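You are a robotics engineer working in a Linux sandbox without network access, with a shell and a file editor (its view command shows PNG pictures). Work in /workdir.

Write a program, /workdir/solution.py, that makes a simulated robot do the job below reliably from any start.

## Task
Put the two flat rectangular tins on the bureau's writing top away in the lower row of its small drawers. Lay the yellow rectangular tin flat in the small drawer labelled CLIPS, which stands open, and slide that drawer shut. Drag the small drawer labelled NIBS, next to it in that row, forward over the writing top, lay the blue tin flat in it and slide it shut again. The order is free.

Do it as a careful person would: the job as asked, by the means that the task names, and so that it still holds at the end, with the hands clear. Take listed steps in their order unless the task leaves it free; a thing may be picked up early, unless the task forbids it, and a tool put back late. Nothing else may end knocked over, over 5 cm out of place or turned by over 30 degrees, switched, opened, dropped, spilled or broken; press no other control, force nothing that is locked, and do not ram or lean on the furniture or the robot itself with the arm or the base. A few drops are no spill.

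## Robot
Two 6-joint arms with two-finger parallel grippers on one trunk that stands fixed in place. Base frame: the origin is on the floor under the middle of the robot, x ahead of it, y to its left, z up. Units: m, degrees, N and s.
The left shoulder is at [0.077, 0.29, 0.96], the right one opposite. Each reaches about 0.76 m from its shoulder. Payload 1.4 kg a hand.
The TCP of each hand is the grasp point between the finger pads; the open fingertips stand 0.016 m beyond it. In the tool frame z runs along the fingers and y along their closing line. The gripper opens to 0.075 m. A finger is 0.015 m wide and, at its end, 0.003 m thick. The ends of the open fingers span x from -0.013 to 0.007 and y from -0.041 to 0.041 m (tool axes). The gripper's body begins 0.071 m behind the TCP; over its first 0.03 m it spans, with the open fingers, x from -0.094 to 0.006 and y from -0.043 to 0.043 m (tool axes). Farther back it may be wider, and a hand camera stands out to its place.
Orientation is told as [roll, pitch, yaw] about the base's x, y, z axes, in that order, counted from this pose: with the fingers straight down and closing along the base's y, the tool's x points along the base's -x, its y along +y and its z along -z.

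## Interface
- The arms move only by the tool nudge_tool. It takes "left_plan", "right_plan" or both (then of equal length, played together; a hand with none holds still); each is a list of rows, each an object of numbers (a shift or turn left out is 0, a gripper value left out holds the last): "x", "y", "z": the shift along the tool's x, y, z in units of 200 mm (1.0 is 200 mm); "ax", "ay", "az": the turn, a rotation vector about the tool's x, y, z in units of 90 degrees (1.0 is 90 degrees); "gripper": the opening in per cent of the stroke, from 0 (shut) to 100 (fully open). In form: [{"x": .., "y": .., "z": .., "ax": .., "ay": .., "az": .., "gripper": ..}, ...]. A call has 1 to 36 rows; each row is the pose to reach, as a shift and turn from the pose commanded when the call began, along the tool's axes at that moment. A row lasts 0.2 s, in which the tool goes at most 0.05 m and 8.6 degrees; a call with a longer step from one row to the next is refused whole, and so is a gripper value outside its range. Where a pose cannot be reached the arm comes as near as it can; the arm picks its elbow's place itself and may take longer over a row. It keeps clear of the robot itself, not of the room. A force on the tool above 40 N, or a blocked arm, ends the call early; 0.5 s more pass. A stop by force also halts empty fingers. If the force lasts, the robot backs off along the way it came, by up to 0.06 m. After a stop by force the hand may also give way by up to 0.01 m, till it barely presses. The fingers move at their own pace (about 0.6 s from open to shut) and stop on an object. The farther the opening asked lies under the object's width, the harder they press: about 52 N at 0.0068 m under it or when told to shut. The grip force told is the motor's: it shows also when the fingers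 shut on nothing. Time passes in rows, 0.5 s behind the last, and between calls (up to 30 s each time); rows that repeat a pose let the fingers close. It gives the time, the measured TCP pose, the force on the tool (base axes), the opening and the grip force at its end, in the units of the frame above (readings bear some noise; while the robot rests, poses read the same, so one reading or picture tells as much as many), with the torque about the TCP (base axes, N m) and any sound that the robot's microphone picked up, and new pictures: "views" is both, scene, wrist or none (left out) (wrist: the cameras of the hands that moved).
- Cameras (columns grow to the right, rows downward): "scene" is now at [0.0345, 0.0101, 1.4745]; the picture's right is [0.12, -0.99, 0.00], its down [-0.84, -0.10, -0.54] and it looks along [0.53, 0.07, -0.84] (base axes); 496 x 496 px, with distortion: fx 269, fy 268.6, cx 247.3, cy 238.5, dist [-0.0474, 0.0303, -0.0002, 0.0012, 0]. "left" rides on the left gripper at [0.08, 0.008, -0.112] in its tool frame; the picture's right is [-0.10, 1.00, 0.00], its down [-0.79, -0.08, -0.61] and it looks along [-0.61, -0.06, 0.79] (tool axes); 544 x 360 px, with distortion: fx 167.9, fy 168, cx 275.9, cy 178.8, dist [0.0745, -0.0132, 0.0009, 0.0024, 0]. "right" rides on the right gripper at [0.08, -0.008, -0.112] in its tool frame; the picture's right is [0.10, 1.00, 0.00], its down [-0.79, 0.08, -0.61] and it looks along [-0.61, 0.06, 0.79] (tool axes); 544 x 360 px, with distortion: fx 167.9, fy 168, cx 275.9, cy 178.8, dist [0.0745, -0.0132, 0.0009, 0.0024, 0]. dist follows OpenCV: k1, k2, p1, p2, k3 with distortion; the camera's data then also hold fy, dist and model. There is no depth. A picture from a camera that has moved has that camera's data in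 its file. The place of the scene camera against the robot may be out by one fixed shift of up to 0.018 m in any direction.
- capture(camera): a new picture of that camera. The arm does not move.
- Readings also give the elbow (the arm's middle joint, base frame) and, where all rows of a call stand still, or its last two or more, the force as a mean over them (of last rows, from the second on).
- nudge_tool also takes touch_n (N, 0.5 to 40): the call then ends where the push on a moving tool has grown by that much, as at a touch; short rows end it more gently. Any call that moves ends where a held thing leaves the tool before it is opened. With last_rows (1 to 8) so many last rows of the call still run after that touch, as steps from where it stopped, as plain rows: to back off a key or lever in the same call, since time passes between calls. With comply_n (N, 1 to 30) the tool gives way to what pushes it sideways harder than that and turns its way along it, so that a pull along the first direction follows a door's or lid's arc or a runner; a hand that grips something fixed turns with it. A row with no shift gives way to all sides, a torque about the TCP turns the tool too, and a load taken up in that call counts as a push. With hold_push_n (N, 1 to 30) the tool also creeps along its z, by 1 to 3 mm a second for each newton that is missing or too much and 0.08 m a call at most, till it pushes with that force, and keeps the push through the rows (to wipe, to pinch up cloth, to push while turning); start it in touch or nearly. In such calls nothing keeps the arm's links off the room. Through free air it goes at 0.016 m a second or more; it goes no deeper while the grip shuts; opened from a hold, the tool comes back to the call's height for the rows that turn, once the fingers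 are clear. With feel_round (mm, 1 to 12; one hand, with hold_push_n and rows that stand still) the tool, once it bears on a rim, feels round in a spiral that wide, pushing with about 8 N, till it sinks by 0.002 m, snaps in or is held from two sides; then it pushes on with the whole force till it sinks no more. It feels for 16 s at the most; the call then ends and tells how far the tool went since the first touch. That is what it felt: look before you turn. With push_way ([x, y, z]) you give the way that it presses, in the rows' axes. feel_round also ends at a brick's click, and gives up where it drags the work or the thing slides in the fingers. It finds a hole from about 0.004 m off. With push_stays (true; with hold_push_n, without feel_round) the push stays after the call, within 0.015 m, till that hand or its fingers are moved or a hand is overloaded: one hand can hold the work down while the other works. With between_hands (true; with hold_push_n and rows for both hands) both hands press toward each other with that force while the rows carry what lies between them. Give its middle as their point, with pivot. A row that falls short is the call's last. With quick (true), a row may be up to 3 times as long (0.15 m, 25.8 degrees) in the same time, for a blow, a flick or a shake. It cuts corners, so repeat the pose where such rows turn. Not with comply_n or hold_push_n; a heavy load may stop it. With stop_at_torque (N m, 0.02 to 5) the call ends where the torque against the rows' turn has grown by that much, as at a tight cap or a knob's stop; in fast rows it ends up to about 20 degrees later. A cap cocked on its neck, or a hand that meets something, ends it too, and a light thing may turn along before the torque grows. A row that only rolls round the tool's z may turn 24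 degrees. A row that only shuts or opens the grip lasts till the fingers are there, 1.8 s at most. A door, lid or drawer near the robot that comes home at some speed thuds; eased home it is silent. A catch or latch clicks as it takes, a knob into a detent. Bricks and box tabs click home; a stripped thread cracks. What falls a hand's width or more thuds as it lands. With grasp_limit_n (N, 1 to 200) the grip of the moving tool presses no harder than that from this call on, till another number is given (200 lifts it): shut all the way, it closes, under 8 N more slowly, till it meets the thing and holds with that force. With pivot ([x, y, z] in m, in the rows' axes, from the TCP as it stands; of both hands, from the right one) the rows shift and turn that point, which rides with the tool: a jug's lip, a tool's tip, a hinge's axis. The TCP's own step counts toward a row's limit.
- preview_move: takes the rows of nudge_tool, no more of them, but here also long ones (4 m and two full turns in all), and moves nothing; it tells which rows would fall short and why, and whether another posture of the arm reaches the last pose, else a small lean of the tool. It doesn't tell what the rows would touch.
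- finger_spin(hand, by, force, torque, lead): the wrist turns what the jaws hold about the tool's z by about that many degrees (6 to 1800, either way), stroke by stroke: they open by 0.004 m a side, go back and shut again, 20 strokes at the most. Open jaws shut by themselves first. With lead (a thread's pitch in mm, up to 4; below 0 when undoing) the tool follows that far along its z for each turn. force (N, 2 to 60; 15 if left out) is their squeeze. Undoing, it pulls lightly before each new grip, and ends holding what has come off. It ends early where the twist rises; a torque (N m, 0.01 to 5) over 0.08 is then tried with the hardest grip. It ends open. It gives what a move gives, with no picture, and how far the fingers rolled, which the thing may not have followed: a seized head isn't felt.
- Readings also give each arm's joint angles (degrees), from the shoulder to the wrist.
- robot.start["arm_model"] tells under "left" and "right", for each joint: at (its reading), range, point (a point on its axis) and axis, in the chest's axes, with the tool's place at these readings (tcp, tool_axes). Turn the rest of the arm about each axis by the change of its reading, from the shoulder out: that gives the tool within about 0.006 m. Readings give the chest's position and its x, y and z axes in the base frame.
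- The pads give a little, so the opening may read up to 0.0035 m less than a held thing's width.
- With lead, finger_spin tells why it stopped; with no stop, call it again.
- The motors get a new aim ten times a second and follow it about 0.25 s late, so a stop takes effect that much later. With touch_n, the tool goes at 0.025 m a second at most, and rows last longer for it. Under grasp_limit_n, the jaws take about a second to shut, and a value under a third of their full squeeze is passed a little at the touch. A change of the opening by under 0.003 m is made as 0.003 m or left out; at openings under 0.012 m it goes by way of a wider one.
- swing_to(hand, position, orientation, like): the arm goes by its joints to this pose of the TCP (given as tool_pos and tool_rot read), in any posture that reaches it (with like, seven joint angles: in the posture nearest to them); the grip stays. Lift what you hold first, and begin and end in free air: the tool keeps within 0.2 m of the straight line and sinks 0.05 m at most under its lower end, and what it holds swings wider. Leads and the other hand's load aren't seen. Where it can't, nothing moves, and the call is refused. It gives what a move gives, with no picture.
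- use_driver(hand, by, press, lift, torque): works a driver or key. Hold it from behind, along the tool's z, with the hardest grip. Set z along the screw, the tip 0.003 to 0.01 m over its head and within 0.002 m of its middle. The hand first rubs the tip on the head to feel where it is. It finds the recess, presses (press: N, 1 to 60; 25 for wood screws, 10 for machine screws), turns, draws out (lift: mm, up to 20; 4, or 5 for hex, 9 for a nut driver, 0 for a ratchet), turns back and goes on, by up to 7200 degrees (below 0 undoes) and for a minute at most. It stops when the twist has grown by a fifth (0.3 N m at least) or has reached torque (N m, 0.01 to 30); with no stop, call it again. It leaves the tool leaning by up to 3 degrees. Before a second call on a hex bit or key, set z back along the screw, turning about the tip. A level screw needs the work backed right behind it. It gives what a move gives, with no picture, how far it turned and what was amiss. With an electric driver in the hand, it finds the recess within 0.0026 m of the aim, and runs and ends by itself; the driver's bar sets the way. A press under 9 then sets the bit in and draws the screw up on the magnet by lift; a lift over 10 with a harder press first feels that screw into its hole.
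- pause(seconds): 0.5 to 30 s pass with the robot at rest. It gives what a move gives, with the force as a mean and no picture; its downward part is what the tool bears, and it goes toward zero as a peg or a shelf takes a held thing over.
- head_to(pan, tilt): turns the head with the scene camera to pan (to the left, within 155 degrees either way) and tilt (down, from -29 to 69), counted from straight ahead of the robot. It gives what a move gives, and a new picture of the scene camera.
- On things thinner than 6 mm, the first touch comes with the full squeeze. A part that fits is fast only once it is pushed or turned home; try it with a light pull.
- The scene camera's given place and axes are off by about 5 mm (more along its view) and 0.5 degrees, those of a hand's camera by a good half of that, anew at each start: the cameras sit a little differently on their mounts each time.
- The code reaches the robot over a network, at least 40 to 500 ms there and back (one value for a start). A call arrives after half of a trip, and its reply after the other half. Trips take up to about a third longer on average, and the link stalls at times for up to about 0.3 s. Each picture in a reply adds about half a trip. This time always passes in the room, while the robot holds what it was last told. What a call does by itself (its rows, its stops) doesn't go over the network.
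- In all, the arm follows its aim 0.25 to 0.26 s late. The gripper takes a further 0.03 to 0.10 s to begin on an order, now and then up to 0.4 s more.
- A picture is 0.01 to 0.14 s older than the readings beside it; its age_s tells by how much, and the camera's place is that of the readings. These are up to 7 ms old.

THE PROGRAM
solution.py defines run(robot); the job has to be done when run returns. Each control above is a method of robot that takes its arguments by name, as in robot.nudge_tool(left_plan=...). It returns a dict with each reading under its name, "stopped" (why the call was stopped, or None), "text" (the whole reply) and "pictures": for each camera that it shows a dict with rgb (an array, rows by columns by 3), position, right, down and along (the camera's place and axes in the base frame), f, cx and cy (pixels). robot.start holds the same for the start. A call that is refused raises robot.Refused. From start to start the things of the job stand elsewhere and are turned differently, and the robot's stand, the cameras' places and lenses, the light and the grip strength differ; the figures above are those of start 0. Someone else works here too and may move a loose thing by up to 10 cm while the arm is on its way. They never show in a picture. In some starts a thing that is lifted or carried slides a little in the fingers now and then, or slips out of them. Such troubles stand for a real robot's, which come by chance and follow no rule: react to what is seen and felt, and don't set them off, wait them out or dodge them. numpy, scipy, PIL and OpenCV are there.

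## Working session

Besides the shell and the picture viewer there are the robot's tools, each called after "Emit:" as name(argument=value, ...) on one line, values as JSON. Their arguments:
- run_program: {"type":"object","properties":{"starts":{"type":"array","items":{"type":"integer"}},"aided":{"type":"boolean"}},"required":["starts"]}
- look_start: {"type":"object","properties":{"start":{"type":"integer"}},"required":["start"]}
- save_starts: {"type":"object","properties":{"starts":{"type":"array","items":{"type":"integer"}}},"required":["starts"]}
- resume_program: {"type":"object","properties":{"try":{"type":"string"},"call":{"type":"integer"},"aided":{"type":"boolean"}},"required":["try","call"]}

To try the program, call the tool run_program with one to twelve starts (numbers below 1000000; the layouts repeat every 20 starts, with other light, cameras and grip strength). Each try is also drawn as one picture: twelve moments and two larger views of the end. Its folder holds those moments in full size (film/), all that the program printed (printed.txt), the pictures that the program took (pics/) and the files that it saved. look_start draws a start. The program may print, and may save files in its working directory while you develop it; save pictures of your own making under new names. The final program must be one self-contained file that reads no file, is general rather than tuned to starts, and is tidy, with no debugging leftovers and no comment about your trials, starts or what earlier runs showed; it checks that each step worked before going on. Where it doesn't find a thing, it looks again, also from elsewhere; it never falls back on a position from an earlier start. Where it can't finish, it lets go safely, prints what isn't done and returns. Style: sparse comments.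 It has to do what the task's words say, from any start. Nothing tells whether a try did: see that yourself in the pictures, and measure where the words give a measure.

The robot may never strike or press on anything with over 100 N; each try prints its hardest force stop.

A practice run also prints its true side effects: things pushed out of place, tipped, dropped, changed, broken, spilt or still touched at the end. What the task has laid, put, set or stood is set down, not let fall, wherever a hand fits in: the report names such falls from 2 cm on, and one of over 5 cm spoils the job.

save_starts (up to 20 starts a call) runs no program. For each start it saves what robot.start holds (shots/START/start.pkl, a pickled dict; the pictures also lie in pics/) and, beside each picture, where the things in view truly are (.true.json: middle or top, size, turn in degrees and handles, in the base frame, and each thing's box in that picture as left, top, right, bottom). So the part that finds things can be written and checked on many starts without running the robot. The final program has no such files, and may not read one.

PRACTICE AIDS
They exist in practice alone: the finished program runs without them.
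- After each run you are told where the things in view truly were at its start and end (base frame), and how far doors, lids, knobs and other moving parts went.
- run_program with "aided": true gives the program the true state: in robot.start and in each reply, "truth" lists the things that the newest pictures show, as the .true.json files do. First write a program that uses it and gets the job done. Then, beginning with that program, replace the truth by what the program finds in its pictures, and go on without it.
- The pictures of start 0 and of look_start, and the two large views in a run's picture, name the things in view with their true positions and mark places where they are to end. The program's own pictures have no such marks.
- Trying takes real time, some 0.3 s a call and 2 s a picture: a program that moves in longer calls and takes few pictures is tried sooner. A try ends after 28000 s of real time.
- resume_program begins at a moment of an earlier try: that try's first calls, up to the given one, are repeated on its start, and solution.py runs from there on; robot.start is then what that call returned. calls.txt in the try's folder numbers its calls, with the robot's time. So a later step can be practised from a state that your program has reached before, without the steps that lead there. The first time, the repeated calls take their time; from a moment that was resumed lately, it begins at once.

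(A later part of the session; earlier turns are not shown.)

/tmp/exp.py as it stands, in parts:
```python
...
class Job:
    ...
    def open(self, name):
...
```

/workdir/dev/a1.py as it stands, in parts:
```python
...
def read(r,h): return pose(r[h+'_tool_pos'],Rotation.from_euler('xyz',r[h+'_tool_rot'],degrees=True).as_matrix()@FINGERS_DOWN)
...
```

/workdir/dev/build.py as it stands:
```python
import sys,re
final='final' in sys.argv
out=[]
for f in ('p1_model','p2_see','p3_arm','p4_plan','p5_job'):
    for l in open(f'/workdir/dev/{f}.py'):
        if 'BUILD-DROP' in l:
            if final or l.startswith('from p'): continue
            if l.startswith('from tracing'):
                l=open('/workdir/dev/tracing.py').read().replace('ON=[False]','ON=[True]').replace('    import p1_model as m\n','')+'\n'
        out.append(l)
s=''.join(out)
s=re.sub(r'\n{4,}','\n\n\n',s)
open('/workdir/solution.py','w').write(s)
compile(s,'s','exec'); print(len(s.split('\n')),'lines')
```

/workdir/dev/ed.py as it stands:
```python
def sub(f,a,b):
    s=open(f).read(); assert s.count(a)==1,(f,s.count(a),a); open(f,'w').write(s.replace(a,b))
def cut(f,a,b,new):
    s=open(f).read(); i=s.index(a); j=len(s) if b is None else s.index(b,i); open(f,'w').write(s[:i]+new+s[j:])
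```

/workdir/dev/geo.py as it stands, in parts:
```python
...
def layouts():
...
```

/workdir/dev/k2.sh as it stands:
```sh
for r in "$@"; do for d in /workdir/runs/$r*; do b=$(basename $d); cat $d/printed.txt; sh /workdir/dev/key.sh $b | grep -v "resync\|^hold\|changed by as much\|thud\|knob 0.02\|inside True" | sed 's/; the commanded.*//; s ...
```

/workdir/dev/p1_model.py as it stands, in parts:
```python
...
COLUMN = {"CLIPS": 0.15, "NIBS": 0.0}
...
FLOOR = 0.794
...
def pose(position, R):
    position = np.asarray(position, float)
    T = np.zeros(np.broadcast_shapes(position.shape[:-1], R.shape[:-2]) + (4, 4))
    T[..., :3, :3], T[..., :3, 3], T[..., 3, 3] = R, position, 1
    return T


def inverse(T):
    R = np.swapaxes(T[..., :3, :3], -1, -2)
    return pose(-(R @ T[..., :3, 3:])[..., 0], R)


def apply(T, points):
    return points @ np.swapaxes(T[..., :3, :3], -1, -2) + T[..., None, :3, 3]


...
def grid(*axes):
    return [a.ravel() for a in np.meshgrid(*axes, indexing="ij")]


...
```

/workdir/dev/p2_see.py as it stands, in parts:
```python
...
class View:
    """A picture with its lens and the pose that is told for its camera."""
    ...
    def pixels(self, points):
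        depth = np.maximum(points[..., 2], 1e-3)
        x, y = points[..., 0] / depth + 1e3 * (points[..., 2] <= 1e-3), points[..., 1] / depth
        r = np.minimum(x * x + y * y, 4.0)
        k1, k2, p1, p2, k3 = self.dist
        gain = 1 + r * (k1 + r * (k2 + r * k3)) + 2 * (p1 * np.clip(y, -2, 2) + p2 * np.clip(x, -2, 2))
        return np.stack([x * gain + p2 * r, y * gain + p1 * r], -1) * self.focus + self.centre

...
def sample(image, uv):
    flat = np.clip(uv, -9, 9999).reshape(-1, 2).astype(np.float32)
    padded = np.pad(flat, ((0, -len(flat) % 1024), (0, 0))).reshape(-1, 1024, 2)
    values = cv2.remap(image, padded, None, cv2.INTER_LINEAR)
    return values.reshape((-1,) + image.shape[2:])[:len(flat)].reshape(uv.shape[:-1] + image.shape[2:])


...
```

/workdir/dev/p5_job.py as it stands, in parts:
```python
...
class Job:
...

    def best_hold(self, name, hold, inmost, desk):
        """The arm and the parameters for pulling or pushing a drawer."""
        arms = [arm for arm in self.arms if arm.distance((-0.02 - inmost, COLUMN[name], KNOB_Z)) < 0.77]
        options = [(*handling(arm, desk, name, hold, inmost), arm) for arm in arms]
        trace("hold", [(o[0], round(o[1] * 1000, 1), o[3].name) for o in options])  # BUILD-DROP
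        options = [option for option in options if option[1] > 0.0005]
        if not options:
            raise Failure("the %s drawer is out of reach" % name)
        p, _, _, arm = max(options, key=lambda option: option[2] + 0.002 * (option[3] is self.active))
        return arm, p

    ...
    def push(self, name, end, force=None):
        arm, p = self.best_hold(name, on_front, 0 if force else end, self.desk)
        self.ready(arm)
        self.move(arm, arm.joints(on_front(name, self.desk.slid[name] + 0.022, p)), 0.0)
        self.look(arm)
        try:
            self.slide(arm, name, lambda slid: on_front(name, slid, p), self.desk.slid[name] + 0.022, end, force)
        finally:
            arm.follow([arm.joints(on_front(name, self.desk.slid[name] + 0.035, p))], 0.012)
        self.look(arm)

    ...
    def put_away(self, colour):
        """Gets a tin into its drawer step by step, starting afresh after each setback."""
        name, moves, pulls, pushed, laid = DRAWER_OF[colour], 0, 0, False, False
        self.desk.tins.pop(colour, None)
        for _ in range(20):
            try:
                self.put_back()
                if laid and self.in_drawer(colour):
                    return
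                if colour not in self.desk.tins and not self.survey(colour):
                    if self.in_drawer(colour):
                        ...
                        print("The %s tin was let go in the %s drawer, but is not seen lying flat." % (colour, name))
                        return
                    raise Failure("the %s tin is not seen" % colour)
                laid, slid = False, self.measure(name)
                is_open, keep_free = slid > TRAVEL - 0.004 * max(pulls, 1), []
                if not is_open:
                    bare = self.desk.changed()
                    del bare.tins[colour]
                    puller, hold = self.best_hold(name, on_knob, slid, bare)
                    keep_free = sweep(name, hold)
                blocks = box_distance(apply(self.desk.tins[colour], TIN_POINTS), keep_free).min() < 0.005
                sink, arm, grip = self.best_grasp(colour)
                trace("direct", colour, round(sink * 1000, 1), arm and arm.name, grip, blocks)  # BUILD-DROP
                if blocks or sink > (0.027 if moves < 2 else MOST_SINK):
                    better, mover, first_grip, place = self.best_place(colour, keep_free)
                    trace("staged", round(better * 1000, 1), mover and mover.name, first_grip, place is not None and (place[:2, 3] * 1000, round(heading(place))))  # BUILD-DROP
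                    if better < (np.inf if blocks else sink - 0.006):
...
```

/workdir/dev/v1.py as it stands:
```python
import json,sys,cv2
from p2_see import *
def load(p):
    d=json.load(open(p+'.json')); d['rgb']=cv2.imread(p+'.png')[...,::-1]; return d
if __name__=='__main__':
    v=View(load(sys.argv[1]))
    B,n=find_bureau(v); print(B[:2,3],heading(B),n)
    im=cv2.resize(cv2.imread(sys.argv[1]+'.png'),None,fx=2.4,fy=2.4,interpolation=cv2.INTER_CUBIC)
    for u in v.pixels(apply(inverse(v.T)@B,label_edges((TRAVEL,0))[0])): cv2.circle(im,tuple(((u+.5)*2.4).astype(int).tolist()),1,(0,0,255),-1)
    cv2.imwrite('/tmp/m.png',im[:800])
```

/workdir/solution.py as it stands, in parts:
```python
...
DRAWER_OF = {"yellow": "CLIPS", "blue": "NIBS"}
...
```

```bash
cd /workdir/dev; python3 - <<'E'
from ed import *
sub('p5_job.py','def best_hold(self, name, hold, inmost, desk):','def best_hold(self, name, hold, inmost, desk, preferred):')
sub('p5_job.py','0.002 * (option[3] is self.active))','0.002 * (option[3] is preferred))')
sub('p5_job.py','self.best_hold(name, on_front, 0 if force else end, self.desk)','self.best_hold(name, on_front, 0 if force else end, self.desk, self.active)')
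sub('p5_job.py','self.best_hold(name, on_knob, slid, bare)','self.best_hold(name, on_knob, slid, bare, puller or self.active)')
sub('p5_job.py','name, moves, pulls, pushed, laid = DRAWER_OF[colour], 0, 0, False, False','name, moves, pulls, puller, pushed, laid = DRAWER_OF[colour], 0, 0, None, False, False')
E
mkdir -p bak9; cp p?_*.py bak9/; python3 build.py final; cp ../solution.py bak9/solution_final.py; awk 'length>120{print FNR": "length}' ../solution.py; grep -n "trace\|pickle\|BUILD" ../solution.py; md5sum ../solution.py
```

```text
1571 lines
f3ea6b60ebb26a25caafff5ec7c164d6  ../solution.py
```

Emit:
run_program(starts=[140,141,142,143,144,145,146,147,148,149])

```text
start 140: the program ran to its end; ended at 392 s after 173 calls; force stops 0; side effects: none; picture: runs/041_start140/film.png
truly, at the start (base frame, m): paper clip tin middle [0.601, 0.007, 0.782], turned -70.0 degrees; pigeon clips top [0.74, 0.086, 0.794], turned 0.0 degrees; clips drawer middle [0.708, 0.086, 0.812], slid to 0.112 (shut 0.0, open 0.112); nibs drawer middle [0.82, -0.064, 0.812], slid to 0.0 (shut 0.0, open 0.112); nib tin middle [0.603, -0.123, 0.782], turned 127.0 degrees; polishing block middle [0.541, -0.33, 0.792], turned -80.0 degrees; beeswax tin middle [0.696, -0.33, 0.787], turned -90.0 degrees; top bureau drawer middle [0.657, -0.14, 0.648], slid to 0.0 (shut 0.0, open 0.304)
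truly, at the end (base frame, m): clips drawer middle [0.82, 0.086, 0.812], slid to -0.0 (shut 0.0, open 0.112); nibs drawer middle [0.82, -0.064, 0.812], slid to -0.0 (shut 0.0, open 0.112); nib tin middle [0.842, -0.078, 0.8], turned 94.0 degrees; polishing block middle [0.541, -0.33, 0.792], turned -80.0 degrees; label pad middle [0.65, 0.5, 0.807], turned 0.0 degrees; beeswax tin middle [0.696, -0.33, 0.787], turned -90.0 degrees
truly, parts that move: clips drawer slides from 0 (shut) to 112 (open) mm: 112 at the start, -0 to 112 on the way, -0 at the end; nibs drawer slides from 0 (shut) to 112 (open) mm: 0 at the start, 0 to 112 on the way, -0 at the end; top bureau drawer slides from 0 (shut) to 304 (open) mm: 0 at the start, 0 to 0 on the way, 0 at the end; bills drawer slides from 0 (shut) to 112 (open) mm: 0 at the start, 0 to 0 on the way, 0 at the end; receipts drawer slides from 0 (shut) to 112 (open) mm: 0 at the start, 0 to 0 on the way, 0 at the end; recipes drawer slides from 0 (shut) to 112 (open) mm: 0 at the start, 0 to 0 on the way, 0 at the end; left cookbook cupboard door turns from 0 (shut) to 100 (open) degrees: 0 at the start, 0 to 0 on the way, 0 at the end; sealing wax drawer slides from 0 (shut) to 112 (open) mm: 0 at the start, 0 to 0 on the way, 0 at the end

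start 141: the program ran to its end; ended at 264 s after 125 calls; force stops 0; side effects: none; picture: runs/041_start141/film.png
truly, at the start (base frame, m): paper clip tin middle [0.404, -0.317, 0.782], turned 58.0 degrees; pigeon clips top [0.549, -0.498, 0.794], turned -45.0 degrees; clips drawer middle [0.526, -0.475, 0.812], slid to 0.112 (shut 0.0, open 0.112); nibs drawer middle [0.5, -0.66, 0.812], slid to 0.0 (shut 0.0, open 0.112); nib tin middle [0.307, -0.492, 0.782], turned -166.0 degrees; polishing block middle [0.159, -0.642, 0.792], turned -125.0 degrees; receipts drawer middle [0.5, -0.66, 0.897], slid to 0.0 (shut 0.0, open 0.112); top bureau drawer middle [0.33, -0.599, 0.648], slid to 0.0 (shut 0.0, open 0.304); bills drawer middle [0.606, -0.554, 0.897], slid to 0.0 (shut 0.0, open 0.112); soups tin middle [0.515, -0.687, 1.051], turned -130.0 degrees; recipes drawer middle [0.394, -0.766, 0.897], slid to 0.0 (shut 0.0, open 0.112); cakes tin middle [0.606, -0.6, 1.051], turned -139.0 degrees
truly, at the end (base frame, m): paper clip tin middle [0.61, -0.557, 0.8], turned 45.0 degrees; pigeon clips top [0.628, -0.577, 0.794], turned -45.0 degrees; clips drawer middle [0.606, -0.554, 0.812], slid to -0.0 (shut 0.0, open 0.112); nibs drawer middle [0.5, -0.66, 0.812], slid to -0.0 (shut 0.0, open 0.112); nib tin middle [0.513, -0.67, 0.8], turned -135.0 degrees; bills drawer middle [0.606, -0.554, 0.897], slid to 0.0 (shut 0.0, open 0.112); left cookbook cupboard door middle [0.506, -0.56, 1.287], turned to 0.0 degrees (shut 0.0, open 100.0); cakes tin middle [0.606, -0.6, 1.051], turned -139.0 degrees; receipts drawer middle [0.5, -0.66, 0.897], slid to 0.0 (shut 0.0, open 0.112); soups tin middle [0.515, -0.687, 1.051], turned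 -130.0 degrees
truly, parts that move: clips drawer slides from 0 (shut) to 112 (open) mm: 112 at the start, -0 to 112 on the way, -0 at the end; nibs drawer slides from 0 (shut) to 112 (open) mm: 0 at the start, 0 to 112 on the way, -0 at the end; receipts drawer slides from 0 (shut) to 112 (open) mm: 0 at the start, 0 to 0 on the way, 0 at the end; top bureau drawer slides from 0 (shut) to 304 (open) mm: 0 at the start, 0 to 0 on the way, 0 at the end; bills drawer slides from 0 (shut) to 112 (open) mm: 0 at the start, 0 to 0 on the way, 0 at the end; recipes drawer slides from 0 (shut) to 112 (open) mm: 0 at the start, 0 to 0 on the way, 0 at the end; left cookbook cupboard door turns from 0 (shut) to 100 (open) degrees: 0 at the start, 0 to 0 on the way, 0 at the end; sealing wax drawer slides from 0 (shut) to 112 (open) mm: 0 at the start, 0 to 0 on the way, 0 at the end

start 142: the program ran to its end; ended at 312 s after 127 calls; force stops 0; side effects: none; picture: runs/041_start142/film.png
truly, at the start (base frame, m): paper clip tin middle [0.532, -0.076, 0.782], turned -108.0 degrees; clips drawer middle [0.708, -0.114, 0.812], slid to 0.112 (shut 0.0, open 0.112); nibs drawer middle [0.82, -0.264, 0.812], slid to 0.0 (shut 0.0, open 0.112); nib tin middle [0.612, -0.243, 0.782], turned -150.0 degrees; polishing block middle [0.55, -0.53, 0.792], turned -80.0 degrees
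truly, at the end (base frame, m): paper clip tin middle [0.846, -0.122, 0.8], turned -90.0 degrees; clips drawer middle [0.82, -0.114, 0.812], slid to -0.0 (shut 0.0, open 0.112); nibs drawer middle [0.82, -0.264, 0.812], slid to -0.0 (shut 0.0, open 0.112); label pad middle [0.65, 0.3, 0.807], turned 0.0 degrees; polishing block middle [0.55, -0.53, 0.792], turned -80.0 degrees
truly, parts that move: clips drawer slides from 0 (shut) to 112 (open) mm: 112 at the start, -0 to 112 on the way, -0 at the end; nibs drawer slides from 0 (shut) to 112 (open) mm: 0 at the start, 0 to 112 on the way, -0 at the end; bills drawer slides from 0 (shut) to 112 (open) mm: 0 at the start, 0 to 0 on the way, 0 at the end; receipts drawer slides from 0 (shut) to 112 (open) mm: 0 at the start, 0 to 0 on the way, 0 at the end; top bureau drawer slides from 0 (shut) to 304 (open) mm: 0 at the start, 0 to 0 on the way, 0 at the end; recipes drawer slides from 0 (shut) to 112 (open) mm: 0 at the start, 0 to 0 on the way, 0 at the end; sealing wax drawer slides from 0 (shut) to 112 (open) mm: 0 at the start, 0 to 0 on the way, 0 at the end; left cookbook cupboard door turns from 0 (shut) to 100 (open) degrees: 0 at the start, 0 to 0 on the way, 0 at the end

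start 143: the program ran to its end; ended at 396 s after 158 calls; force stops 0; side effects: none; picture: runs/041_start143/film.png
truly, at the start (base frame, m): paper clip tin middle [0.513, 0.133, 0.782], turned -138.0 degrees; pigeon clips top [0.74, 0.086, 0.794], turned 0.0 degrees; clips drawer middle [0.708, 0.086, 0.812], slid to 0.112 (shut 0.0, open 0.112); nibs drawer middle [0.82, -0.064, 0.812], slid to 0.0 (shut 0.0, open 0.112); nib tin middle [0.516, 0.013, 0.782], turned 65.0 degrees; polishing block middle [0.566, -0.315, 0.792], turned -80.0 degrees
truly, at the end (base frame, m): clips drawer middle [0.82, 0.086, 0.812], slid to -0.0 (shut 0.0, open 0.112); nibs drawer middle [0.82, -0.064, 0.812], slid to -0.0 (shut 0.0, open 0.112); nib tin middle [0.823, -0.087, 0.8], turned 78.0 degrees; polishing block middle [0.566, -0.315, 0.792], turned -80.0 degrees; beeswax tin middle [0.696, -0.33, 0.787], turned -90.0 degrees
truly, parts that move: clips drawer slides from 0 (shut) to 112 (open) mm: 112 at the start, -0 to 112 on the way, -0 at the end; nibs drawer slides from 0 (shut) to 112 (open) mm: 0 at the start, 0 to 110.5 on the way, -0 at the end; bills drawer slides from 0 (shut) to 112 (open) mm: 0 at the start, 0 to 0 on the way, 0 at the end; receipts drawer slides from 0 (shut) to 112 (open) mm: 0 at the start, 0 to 0 on the way, 0 at the end; top bureau drawer slides from 0 (shut) to 304 (open) mm: 0 at the start, 0 to 0 on the way, 0 at the end; left cookbook cupboard door turns from 0 (shut) to 100 (open) degrees: 0 at the start, 0 to 0 on the way, 0 at the end; recipes drawer slides from 0 (shut) to 112 (open) mm: 0 at the start, 0 to 0 on the way, 0 at the end; sealing wax drawer slides from 0 (shut) to 112 (open) mm: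 0 at the start, 0 to 0 on the way, 0 at the end

start 144: the program ran to its end; ended at 347 s after 161 calls; force stops 0; side effects: none; picture: runs/041_start144/film.png
truly, at the start (base frame, m): paper clip tin middle [0.601, 0.07, 0.782], turned 77.0 degrees; clips drawer middle [0.708, 0.086, 0.812], slid to 0.112 (shut 0.0, open 0.112); nibs drawer middle [0.82, -0.064, 0.812], slid to 0.0 (shut 0.0, open 0.112); nib tin middle [0.576, -0.091, 0.782], turned 5.0 degrees; polishing block middle [0.536, -0.33, 0.792], turned -80.0 degrees; beeswax tin middle [0.696, -0.33, 0.787], turned -90.0 degrees; top bureau drawer middle [0.657, -0.14, 0.648], slid to 0.0 (shut 0.0, open 0.304); label pad middle [0.65, 0.5, 0.807], turned 0.0 degrees
truly, at the end (base frame, m): clips drawer middle [0.82, 0.086, 0.812], slid to -0.0 (shut 0.0, open 0.112); nibs drawer middle [0.82, -0.064, 0.812], slid to -0.0 (shut 0.0, open 0.112); nib tin middle [0.869, -0.03, 0.8], turned -88.0 degrees; polishing block middle [0.536, -0.33, 0.792], turned -80.0 degrees; beeswax tin middle [0.696, -0.33, 0.787], turned -90.0 degrees; label pad middle [0.65, 0.5, 0.807], turned 0.0 degrees
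truly, parts that move: clips drawer slides from 0 (shut) to 112 (open) mm: 112 at the start, -0 to 112 on the way, -0 at the end; nibs drawer slides from 0 (shut) to 112 (open) mm: 0 at the start, 0 to 112 on the way, -0 at the end; top bureau drawer slides from 0 (shut) to 304 (open) mm: 0 at the start, 0 to 0 on the way, 0 at the end; bills drawer slides from 0 (shut) to 112 (open) mm: 0 at the start, 0 to 0 on the way, 0 at the end; receipts drawer slides from 0 (shut) to 112 (open) mm: 0 at the start, 0 to 0 on the way, 0 at the end; recipes drawer slides from 0 (shut) to 112 (open) mm: 0 at the start, 0 to 0 on the way, 0 at the end; sealing wax drawer slides from 0 (shut) to 112 (open) mm: 0 at the start, 0 to 0 on the way, 0 at the end; left cookbook cupboard door turns from 0 (shut) to 100 (open) degrees: 0 at the start, 0 to 0 on the way, 0 at the end

start 145: the program ran to its end; ended at 339 s after 132 calls; force stops 0; side effects: none; picture: runs/041_start145/film.png
truly, at the start (base frame, m): paper clip tin middle [0.491, 0.087, 0.782], turned -141.0 degrees; pigeon clips top [0.69, 0.036, 0.794], turned 0.0 degrees; clips drawer middle [0.658, 0.036, 0.812], slid to 0.112 (shut 0.0, open 0.112); nibs drawer middle [0.77, -0.114, 0.812], slid to 0.0 (shut 0.0, open 0.112); nib tin middle [0.548, -0.047, 0.782], turned -156.0 degrees; polishing block middle [0.516, -0.311, 0.792], turned -80.0 degrees; top bureau drawer middle [0.607, -0.19, 0.648], slid to 0.0 (shut 0.0, open 0.304)
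truly, at the end (base frame, m): clips drawer middle [0.77, 0.036, 0.812], slid to -0.0 (shut 0.0, open 0.112); nibs drawer middle [0.77, -0.114, 0.812], slid to -0.0 (shut 0.0, open 0.112); nib tin middle [0.788, -0.107, 0.8], turned 90.0 degrees; polishing block middle [0.516, -0.311, 0.792], turned -80.0 degrees; label pad middle [0.6, 0.45, 0.807], turned 0.0 degrees; beeswax tin middle [0.646, -0.38, 0.787], turned -90.0 degrees
truly, parts that move: clips drawer slides from 0 (shut) to 112 (open) mm: 112 at the start, -0 to 112 on the way, -0 at the end; nibs drawer slides from 0 (shut) to 112 (open) mm: 0 at the start, 0 to 112 on the way, -0 at the end; top bureau drawer slides from 0 (shut) to 304 (open) mm: 0 at the start, 0 to 0 on the way, 0 at the end; bills drawer slides from 0 (shut) to 112 (open) mm: 0 at the start, 0 to 0 on the way, 0 at the end; receipts drawer slides from 0 (shut) to 112 (open) mm: 0 at the start, 0 to 0 on the way, 0 at the end; left cookbook cupboard door turns from 0 (shut) to 100 (open) degrees: 0 at the start, 0 to 0 on the way, 0 at the end; recipes drawer slides from 0 (shut) to 112 (open) mm: 0 at the start, 0 to 0 on the way, 0 at the end; sealing wax drawer slides from 0 (shut) to 112 (open) mm: 0 at the start, 0 to 0 on the way, 0 at the end

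start 146: the program ran to its end; ended at 273 s after 120 calls; force stops 0; side effects: none; picture: runs/041_start146/film.png
truly, at the start (base frame, m): paper clip tin middle [0.412, -0.269, 0.782], turned -153.0 degrees; pigeon clips top [0.514, -0.463, 0.794], turned -45.0 degrees; clips drawer middle [0.491, -0.44, 0.812], slid to 0.112 (shut 0.0, open 0.112); nibs drawer middle [0.464, -0.625, 0.812], slid to 0.0 (shut 0.0, open 0.112); nib tin middle [0.231, -0.447, 0.782], turned -59.0 degrees; receipts drawer middle [0.464, -0.625, 0.897], slid to 0.0 (shut 0.0, open 0.112); bills drawer middle [0.57, -0.519, 0.897], slid to 0.0 (shut 0.0, open 0.112); soups tin middle [0.48, -0.652, 1.051], turned -130.0 degrees; polishing block middle [0.123, -0.607, 0.792], turned -125.0 degrees; recipes drawer middle [0.358, -0.731, 0.897], slid to 0.0 (shut 0.0, open 0.112); cakes tin middle [0.57, -0.565, 1.051], turned -139.0 degrees; sealing wax drawer middle [0.358, -0.731, 0.812], slid to 0.0 (shut 0.0, open 0.112); top bureau drawer middle [0.295, -0.563, 0.648], slid to 0.0 (shut 0.0, open 0.304); beeswax tin middle [0.188, -0.725, 0.787], turned -135.0 degrees; left cookbook cupboard door middle [0.471, -0.525, 1.287], turned to 0.0 degrees (shut 0.0, open 100.0); coins drawer middle [0.252, -0.837, 0.897], slid to 0.0 (shut 0.0, open 0.112)
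truly, at the end (base frame, m): paper clip tin middle [0.582, -0.529, 0.8], turned -135.0 degrees; pigeon clips top [0.593, -0.542, 0.794], turned -45.0 degrees; clips drawer middle [0.57, -0.519, 0.812], slid to -0.0 (shut 0.0, open 0.112); nibs drawer middle [0.464, -0.625, 0.812], slid to -0.0 (shut 0.0, open 0.112); nib tin middle [0.482, -0.636, 0.8], turned -135.0 degrees; bills drawer middle [0.57, -0.519, 0.897], slid to 0.0 (shut 0.0, open 0.112); cakes tin middle [0.57, -0.565, 1.051], turned -139.0 degrees; left cookbook cupboard door middle [0.471, -0.525, 1.287], turned to 0.0 degrees (shut 0.0, open 100.0); receipts drawer middle [0.464, -0.625, 0.897], slid to 0.0 (shut 0.0, open 0.112); soups tin middle [0.48, -0.652, 1.051], turned -130.0 degrees; mocha cup middle [0.563, -0.554, 1.307], turned 174.0 degrees
truly, parts that move: clips drawer slides from 0 (shut) to 112 (open) mm: 112 at the start, -0 to 112 on the way, -0 at the end; nibs drawer slides from 0 (shut) to 112 (open) mm: 0 at the start, 0 to 112 on the way, -0 at the end; receipts drawer slides from 0 (shut) to 112 (open) mm: 0 at the start, 0 to 0 on the way, 0 at the end; bills drawer slides from 0 (shut) to 112 (open) mm: 0 at the start, 0 to 0 on the way, 0 at the end; recipes drawer slides from 0 (shut) to 112 (open) mm: 0 at the start, 0 to 0 on the way, 0 at the end; sealing wax drawer slides from 0 (shut) to 112 (open) mm: 0 at the start, 0 to 0 on the way, 0 at the end; top bureau drawer slides from 0 (shut) to 304 (open) mm: 0 at the start, 0 to 0 on the way, 0 at the end; left cookbook cupboard door turns from 0 (shut) to 100 (open) degrees: 0 at the start, 0 to 0 on the way, 0 at the end

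start 147: the program ran to its end; ended at 283 s after 129 calls; force stops 0; side effects: none; picture: runs/041_start147/film.png
truly, at the start (base frame, m): paper clip tin middle [0.559, -0.271, 0.782], turned -48.0 degrees; clips drawer middle [0.632, -0.44, 0.812], slid to 0.112 (shut 0.0, open 0.112); nibs drawer middle [0.605, -0.625, 0.812], slid to 0.0 (shut 0.0, open 0.112); nib tin middle [0.442, -0.407, 0.782], turned 120.0 degrees; polishing block middle [0.255, -0.651, 0.792], turned -125.0 degrees; beeswax tin middle [0.33, -0.725, 0.787], turned -135.0 degrees; recipes drawer middle [0.499, -0.731, 0.897], slid to 0.0 (shut 0.0, open 0.112); receipts drawer middle [0.605, -0.625, 0.897], slid to 0.0 (shut 0.0, open 0.112); top bureau drawer middle [0.436, -0.563, 0.648], slid to 0.0 (shut 0.0, open 0.304); sealing wax drawer middle [0.499, -0.731, 0.812], slid to 0.0 (shut 0.0, open 0.112); soups tin middle [0.621, -0.652, 1.051], turned -130.0 degrees; coins drawer middle [0.393, -0.837, 0.897], slid to 0.0 (shut 0.0, open 0.112); bread tin middle [0.437, -0.839, 1.051], turned -148.0 degrees; bills drawer middle [0.711, -0.519, 0.897], slid to 0.0 (shut 0.0, open 0.112); spare keys drawer middle [0.393, -0.837, 0.812], slid to 0.0 (shut 0.0, open 0.112); cakes tin middle [0.712, -0.565, 1.051], turned -139.0 degrees
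truly, at the end (base frame, m): paper clip tin middle [0.723, -0.525, 0.8], turned -136.0 degrees; clips drawer middle [0.711, -0.519, 0.812], slid to -0.0 (shut 0.0, open 0.112); nibs drawer middle [0.605, -0.625, 0.812], slid to -0.0 (shut 0.0, open 0.112); nib tin middle [0.617, -0.64, 0.8], turned 45.0 degrees; left cookbook cupboard door middle [0.612, -0.525, 1.287], turned to 0.0 degrees (shut 0.0, open 100.0); receipts drawer middle [0.605, -0.625, 0.897], slid to 0.0 (shut 0.0, open 0.112)
truly, parts that move: clips drawer slides from 0 (shut) to 112 (open) mm: 112 at the start, -0 to 112 on the way, -0 at the end; nibs drawer slides from 0 (shut) to 112 (open) mm: 0 at the start, 0 to 112 on the way, -0 at the end; recipes drawer slides from 0 (shut) to 112 (open) mm: 0 at the start, 0 to 0 on the way, 0 at the end; receipts drawer slides from 0 (shut) to 112 (open) mm: 0 at the start, 0 to 0 on the way, 0 at the end; top bureau drawer slides from 0 (shut) to 304 (open) mm: 0 at the start, 0 to 0 on the way, 0 at the end; sealing wax drawer slides from 0 (shut) to 112 (open) mm: 0 at the start, 0 to 0 on the way, 0 at the end; coins drawer slides from 0 (shut) to 112 (open) mm: 0 at the start, 0 to 0 on the way, 0 at the end; bills drawer slides from 0 (shut) to 112 (open) mm: 0 at the start, 0 to 0 on the way, 0 at the end

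start 148: the program ran to its end; ended at 313 s after 120 calls; force stops 0; side effects: none; picture: runs/041_start148/film.png
truly, at the start (base frame, m): paper clip tin middle [0.572, -0.406, 0.782], turned -164.0 degrees; clips drawer middle [0.686, -0.508, 0.812], slid to 0.112 (shut 0.0, open 0.112); nibs drawer middle [0.536, -0.62, 0.812], slid to 0.0 (shut 0.0, open 0.112); nib tin middle [0.538, -0.322, 0.782], turned 115.0 degrees; polishing block middle [0.27, -0.403, 0.792], turned -170.0 degrees; beeswax tin middle [0.27, -0.496, 0.787], turned 180.0 degrees; coins drawer middle [0.236, -0.62, 0.897], slid to 0.0 (shut 0.0, open 0.112); recipes drawer middle [0.386, -0.62, 0.897], slid to 0.0 (shut 0.0, open 0.112); spare keys drawer middle [0.236, -0.62, 0.812], slid to 0.0 (shut 0.0, open 0.112); bread tin middle [0.266, -0.652, 1.051], turned 167.0 degrees; sealing wax drawer middle [0.386, -0.62, 0.812], slid to 0.0 (shut 0.0, open 0.112); jams tin middle [0.392, -0.651, 1.051], turned 178.0 degrees; top bureau drawer middle [0.46, -0.457, 0.648], slid to 0.0 (shut 0.0, open 0.304); right cookbook cupboard door middle [0.308, -0.554, 1.287], turned to 0.0 degrees (shut 0.0, open 100.0); receipts drawer middle [0.536, -0.62, 0.897], slid to 0.0 (shut 0.0, open 0.112)
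truly, at the end (base frame, m): paper clip tin middle [0.692, -0.623, 0.8], turned -168.0 degrees; clips drawer middle [0.686, -0.62, 0.812], slid to -0.0 (shut 0.0, open 0.112); nibs drawer middle [0.536, -0.62, 0.812], slid to -0.0 (shut 0.0, open 0.112); polishing block middle [0.27, -0.403, 0.792], turned -170.0 degrees; beeswax tin middle [0.27, -0.496, 0.787], turned 180.0 degrees; recipes drawer middle [0.386, -0.62, 0.897], slid to 0.0 (shut 0.0, open 0.112); jams tin middle [0.392, -0.651, 1.051], turned 178.0 degrees; bread tin middle [0.266, -0.652, 1.051], turned 167.0 degrees; right cookbook cupboard door middle [0.308, -0.554, 1.287], turned to 0.0 degrees (shut 0.0, open 100.0); sealing wax drawer middle [0.386, -0.62, 0.812], slid to 0.0 (shut 0.0, open 0.112); receipts drawer middle [0.536, -0.62, 0.897], slid to 0.0 (shut 0.0, open 0.112); top bureau drawer middle [0.46, -0.457, 0.648], slid to 0.0 (shut 0.0, open 0.304); mocha cup middle [0.341, -0.636, 1.307], turned 129.0 degrees
truly, parts that move: clips drawer slides from 0 (shut) to 112 (open) mm: 112 at the start, -0 to 112 on the way, -0 at the end; nibs drawer slides from 0 (shut) to 112 (open) mm: 0 at the start, 0 to 109.4 on the way, -0 at the end; coins drawer slides from 0 (shut) to 112 (open) mm: 0 at the start, 0 to 0 on the way, 0 at the end; recipes drawer slides from 0 (shut) to 112 (open) mm: 0 at the start, 0 to 0 on the way, 0 at the end; spare keys drawer slides from 0 (shut) to 112 (open) mm: 0 at the start, 0 to 0 on the way, 0 at the end; sealing wax drawer slides from 0 (shut) to 112 (open) mm: 0 at the start, 0 to 0 on the way, 0 at the end; top bureau drawer slides from 0 (shut) to 304 (open) mm: 0 at the start, 0 to 0 on the way, 0 at the end; right cookbook cupboard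 door turns from 0 (shut) to 100 (open) degrees: 0 at the start, 0 to 0 on the way, 0 at the end

start 149: the program ran to its end; ended at 338 s after 142 calls; force stops 0; side effects: none; picture: runs/041_start149/film.png
truly, at the start (base frame, m): paper clip tin middle [0.468, 0.198, 0.782], turned -38.0 degrees; pigeon clips top [0.69, 0.136, 0.794], turned 0.0 degrees; clips drawer middle [0.658, 0.136, 0.812], slid to 0.112 (shut 0.0, open 0.112); nibs drawer middle [0.77, -0.014, 0.812], slid to 0.0 (shut 0.0, open 0.112); nib tin middle [0.553, 0.077, 0.782], turned -86.0 degrees; polishing block middle [0.516, -0.257, 0.792], turned -80.0 degrees
truly, at the end (base frame, m): clips drawer middle [0.77, 0.136, 0.812], slid to -0.0 (shut 0.0, open 0.112); nibs drawer middle [0.77, -0.014, 0.812], slid to -0.0 (shut 0.0, open 0.112); pigeon nibs top [0.803, -0.014, 0.794], turned 0.0 degrees; polishing block middle [0.516, -0.257, 0.792], turned -80.0 degrees; beeswax tin middle [0.646, -0.28, 0.787], turned -90.0 degrees; label pad middle [0.6, 0.55, 0.807], turned 0.0 degrees
truly, parts that move: clips drawer slides from 0 (shut) to 112 (open) mm: 112 at the start, -0 to 112 on the way, -0 at the end; nibs drawer slides from 0 (shut) to 112 (open) mm: 0 at the start, 0 to 111.7 on the way, -0 at the end; bills drawer slides from 0 (shut) to 112 (open) mm: 0 at the start, 0 to 0 on the way, 0 at the end; receipts drawer slides from 0 (shut) to 112 (open) mm: 0 at the start, 0 to 0 on the way, 0 at the end; top bureau drawer slides from 0 (shut) to 304 (open) mm: 0 at the start, 0 to 0 on the way, 0 at the end; recipes drawer slides from 0 (shut) to 112 (open) mm: 0 at the start, 0 to 0 on the way, 0 at the end; sealing wax drawer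 slides from 0 (shut) to 112 (open) mm: 0 at the start, 0 to 0 on the way, 0 at the end; left cookbook cupboard door turns from 0 (shut) to 100 (open) degrees: 0 at the start, 0 to 0 on the way, 0 at the end
```

```bash
cd /workdir/runs; ls 041_start144; ls 041_start144/film; awk '{printf "%s:%s ", $1, substr($4,1,1)}' 041_start144/calls.txt; echo; cat 041_start144/pics/007_left.json | head -c 900; cat ../dev/ins.py
```

```text
calls.txt
film
film.png
pics
printed.txt
solution.py
00_0s.png
01_15s.png
02_39s.png
03_57s.png
04_83s.png
05_108s.png
06_137s.png
07_171s.png
08_203s.png
09_239s.png
10_301s.png
11_347s.png
1:n 2:n 3:h 4:n 5:c 6:n 7:c 8:n 9:c 10:n 11:c 12:n 13:n 14:c 15:n 16:n 17:c 18:n 19:c 20:n 21:n 22:n 23:c 24:n 25:c 26:n 27:n 28:c 29:n 30:n 31:c 32:n 33:n 34:c 35:n 36:c 37:n 38:n 39:n 40:c 41:n 42:n 43:n 44:n 45:n 46:n 47:n 48:c 49:n 50:n 51:c 52:n 53:n 54:n 55:n 56:n 57:n 58:s 59:n 60:n 61:c 62:n 63:c 64:n 65:c 66:n 67:n 68:c 69:n 70:c 71:n 72:c 73:n 74:c 75:n 76:n 77:c 78:n 79:c 80:n 81:n 82:n 83:c 84:n 85:c 86:n 87:c 88:n 89:n 90:n 91:n 92:n 93:n 94:n 95:n 96:n 97:s 98:n 99:n 100:n 101:c 102:n 103:n 104:c 105:n 106:c 107:n 108:n 109:c 110:n 111:n 112:n 113:c 114:n 115:n 116:c 117:n 118:c 119:n 120:n 121:n 122:c 123:n 124:c 125:n 126:c 127:n 128:c 129:n 130:n 131:c 132:n 133:c 134:n 135:n 136:c 137:n 138:n 139:n 140:n 141:n 142:c 143:n 144:c 145:n 146:n 147:c 148:n 149:n 150:n 151:n 152:n 153:n 154:s 155:n 156:n 157:c 158:n 159:n 160:c 161:n 
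{"position": [0.4162, 0.0784, 0.9308], "right": [0.1901, 0.9634, 0.1891], "down": [-0.0837, -0.176, 0.9808], "along": [0.9782, -0.2022, 0.0471], "f": 167.9, "cx": 275.9, "cy": 178.8, "fy": 168.0, "dist": [0.0745, -0.0132, 0.0009, 0.0024, 0], "model": "radial", "age_s": 0.101}from rep import *
import re,glob,sys
def looks(pats):
    for run in sorted(sum((glob.glob('/workdir/runs/'+p+'*') for p in pats),[])):
        if not glob.glob(run+'/trace.txt'): continue
        n=None;col='yellow';last={}
        for l in open(run+'/trace.txt'):
            m=re.match(r'\s+look (\d+)',l)
            if m: n=int(m.group(1))
            m=re.match(r'direct (\w+)',l)
            if m: col=m.group(1)
            if 'inside' in l: last[col]=(run.split('/')[-1],n,col,l.split()[-1])
        yield from last.values()
ims=[]
for run,n,col,l in looks(sys.argv[1:]):
    a,d,v=load(run,n); C=a.tool()@a.mount; y0=COLUMN[DRAWER_OF[col]]
    xs,ys=np.arange(0.04,-0.12,-0.001),np.arange(0.08,-0.08,-0.001)+y0
    uv=v.pixels(apply(inverse(C),np.c_[(*grid(xs,ys,[FLOOR+.014]),)])); rgb=sample(v.rgb,uv).reshape(len(xs),-1,3)
    o=np.ascontiguousarray(np.clip(rgb*1.6,0,255)[...,::-1].astype(np.uint8)); cv2.putText(o,f'{run[9:]} {n} {l}',(2,12),0,.4,(255,255,255),1); ims.append(o)
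while len(ims)%8: ims.append(ims[0]*0)
cv2.imwrite('/tmp/m.png',np.vstack([np.hstack(ims[i:i+8]) for i in range(0,len(ims),8)]))
```

```bash
cd /workdir/dev; cat > fin.py <<'E'
import glob,sys,re,geo
from v1 import *
Ls=geo.layouts(); ims=[]
for run in sorted(sum((glob.glob('/workdir/runs/'+p+'*') for p in sys.argv[1:]),[])):
    s=int(run.split('start')[-1]); L=Ls[s%20]; B=pose(L['O'],L['Rb'])
    seq=''.join(l.split()[3][0] for l in open(run+'/calls.txt'))
    pics=[p[:-4] for p in sorted(glob.glob(run+'/pics/*.png')) if 'scene' not in p and '/000_' not in p]
    caps=[i for i,c in enumerate(seq) if c=='c']; assert len(caps)==len(pics),(len(caps),len(pics))
    ev=[]; best={}
    for m in re.finditer(r'(n*)s(?=(n*))',seq):
        k=max(j for j,i in enumerate(caps) if i<m.start()); a,b=len(m.group(1)),len(m.group(2))
        C=inverse(B)@View(load(pics[k])).T; y=(C[:3,3]+.13*C[:3,2])[1]
        ev.append('%d:%d/%d'%(m.end(),a,b))
        if b==2 and a>=5: best['CLIPS' if not best or (y>.11 and len(best)==1) else 'NIBS']=k-1
    print(s,len(seq),*ev,open(run+'/printed.txt').read().strip())
    for name in COLUMN:
        if name not in best: ims.append(np.zeros((160,160,3),np.uint8)); continue
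        v=View(load(pics[best[name]])); xs,ys=np.arange(160)*-.0013+.07,np.arange(160)*-.0013+.104+COLUMN[name]
        rgb=sample(v.rgb,v.pixels(apply(inverse(v.T)@B,np.c_[(*grid(xs,ys,[FLOOR+.014]),)]))).reshape(160,160,3)
        o=np.ascontiguousarray(np.clip(rgb*1.5,0,255)[...,::-1].astype(np.uint8)); cv2.putText(o,f'{s} {name}',(2,12),0,.4,(255,0,0),1); ims.append(o)
while len(ims)%8: ims.append(ims[0]*0)
cv2.imwrite('/tmp/m.png',np.vstack([np.hstack(ims[i:i+8]) for i in range(0,len(ims),8)]))
E
python3 fin.py 041
```

```text
140 173 54:6/2 96:8/3 156:7/2 166:2/2 
141 125 40:7/2 48:2/2 82:8/3 119:7/2 
142 127 44:7/2 81:9/3 120:6/2 
143 158 44:6/2 83:8/3 143:6/2 151:2/2 
144 161 58:6/2 97:9/3 154:6/2 
145 132 41:6/2 79:8/3 116:7/2 126:2/2 
146 120 37:7/2 45:2/2 78:8/3 114:7/2 
147 129 35:6/2 71:8/3 86:4/3 122:7/2 
148 120 37:7/2 74:8/3 116:6/2 
149 142 36:6/2 74:9/3 125:6/2 135:2/2 
```

View /tmp/m.png

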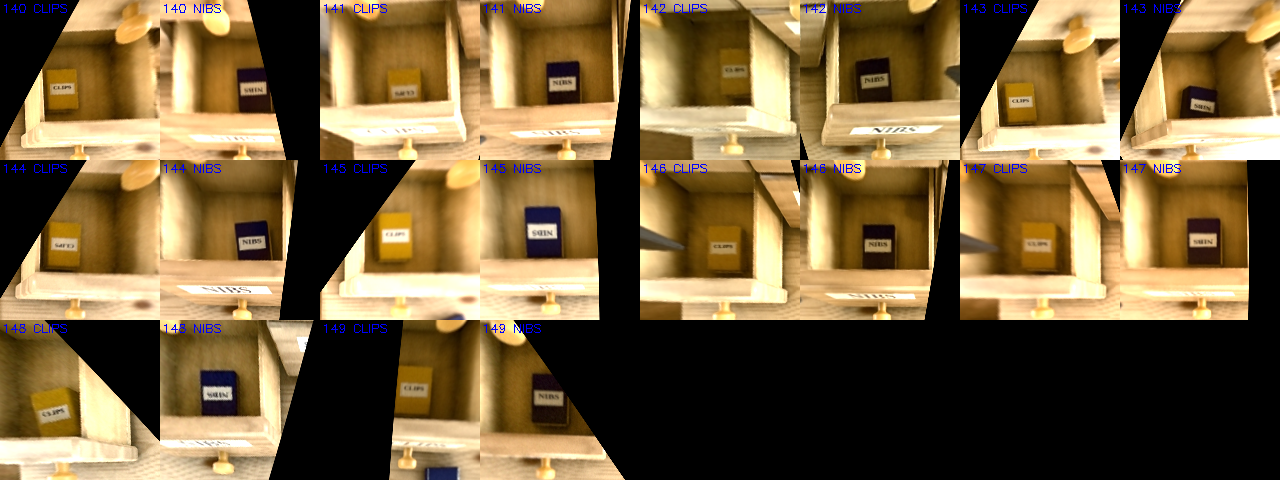

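```bash
cd /workdir/runs/041_start144; ls pics | grep png | tail -7; python3 - <<'E'
import cv2,glob,numpy as np
ps=sorted(glob.glob('pics/*.png'))[-6:]
ims=[cv2.imread(p)[::-1,::-1] for p in ps]
cv2.imwrite('/tmp/m.png',cv2.resize(np.vstack([np.hstack(ims[:3]),np.hstack(ims[3:])]),None,fx=.85,fy=.85))
E
sed -n 140,161p calls.txt | tr '\n' ';'
```

```text
163_right.png
167_right.png
174_right.png
176_right.png
179_right.png
190_right.png
194_right.png
140 294.8 s nudge_tool;141 301.4 s nudge_tool;142 301.5 s capture;143 305.1 s nudge_tool;144 305.1 s capture;145 313.7 s nudge_tool;146 314.7 s nudge_tool;147 314.8 s capture;148 317.3 s nudge_tool;149 319.9 s nudge_tool;150 322.5 s nudge_tool;151 325.1 s nudge_tool;152 327.9 s nudge_tool;153 330.3 s nudge_tool;154 331.0 s swing_to;155 332.6 s nudge_tool;156 335.4 s nudge_tool;157 335.5 s capture;158 339.7 s nudge_tool;159 340.9 s nudge_tool;160 341.0 s capture;161 346.5 s nudge_tool;
```

View /tmp/m.png

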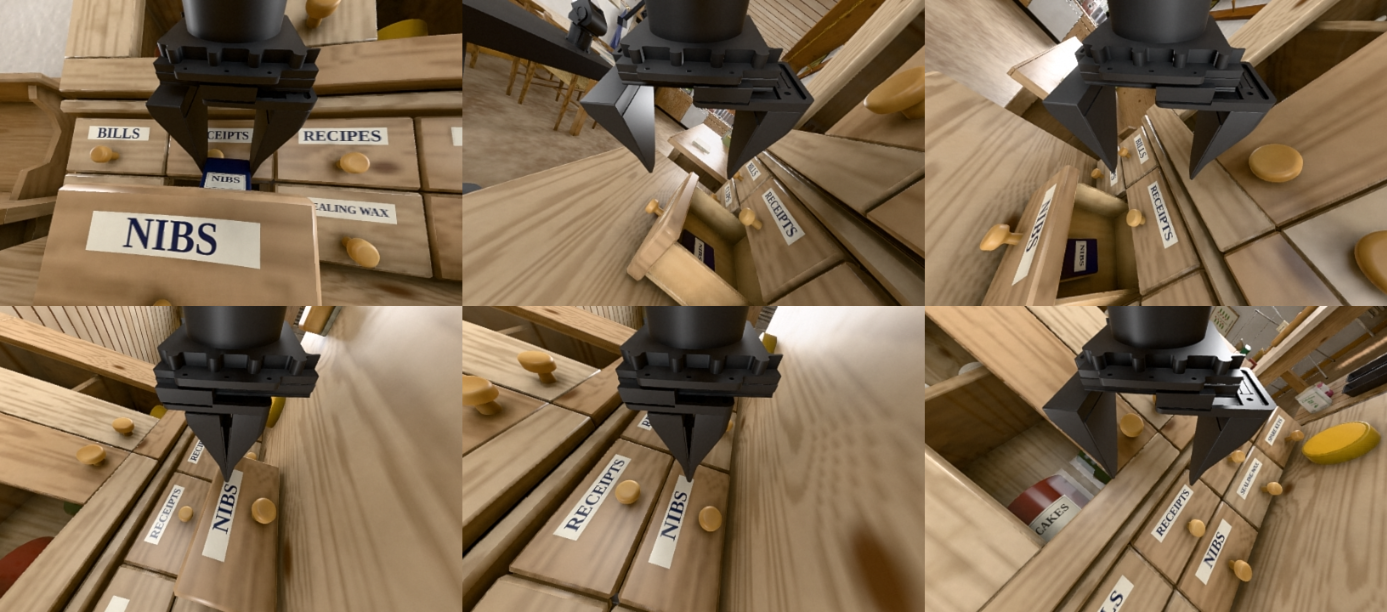

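```bash
cd /workdir; md5sum solution.py dev/bak9/solution_final.py; wc -l solution.py; ls
```

```text
f3ea6b60ebb26a25caafff5ec7c164d6  solution.py
f3ea6b60ebb26a25caafff5ec7c164d6  dev/bak9/solution_final.py
1570 solution.py
dev
m0.png
m1.png
pics
runs
shots
solution.py
start0
tab.py
v.png
```

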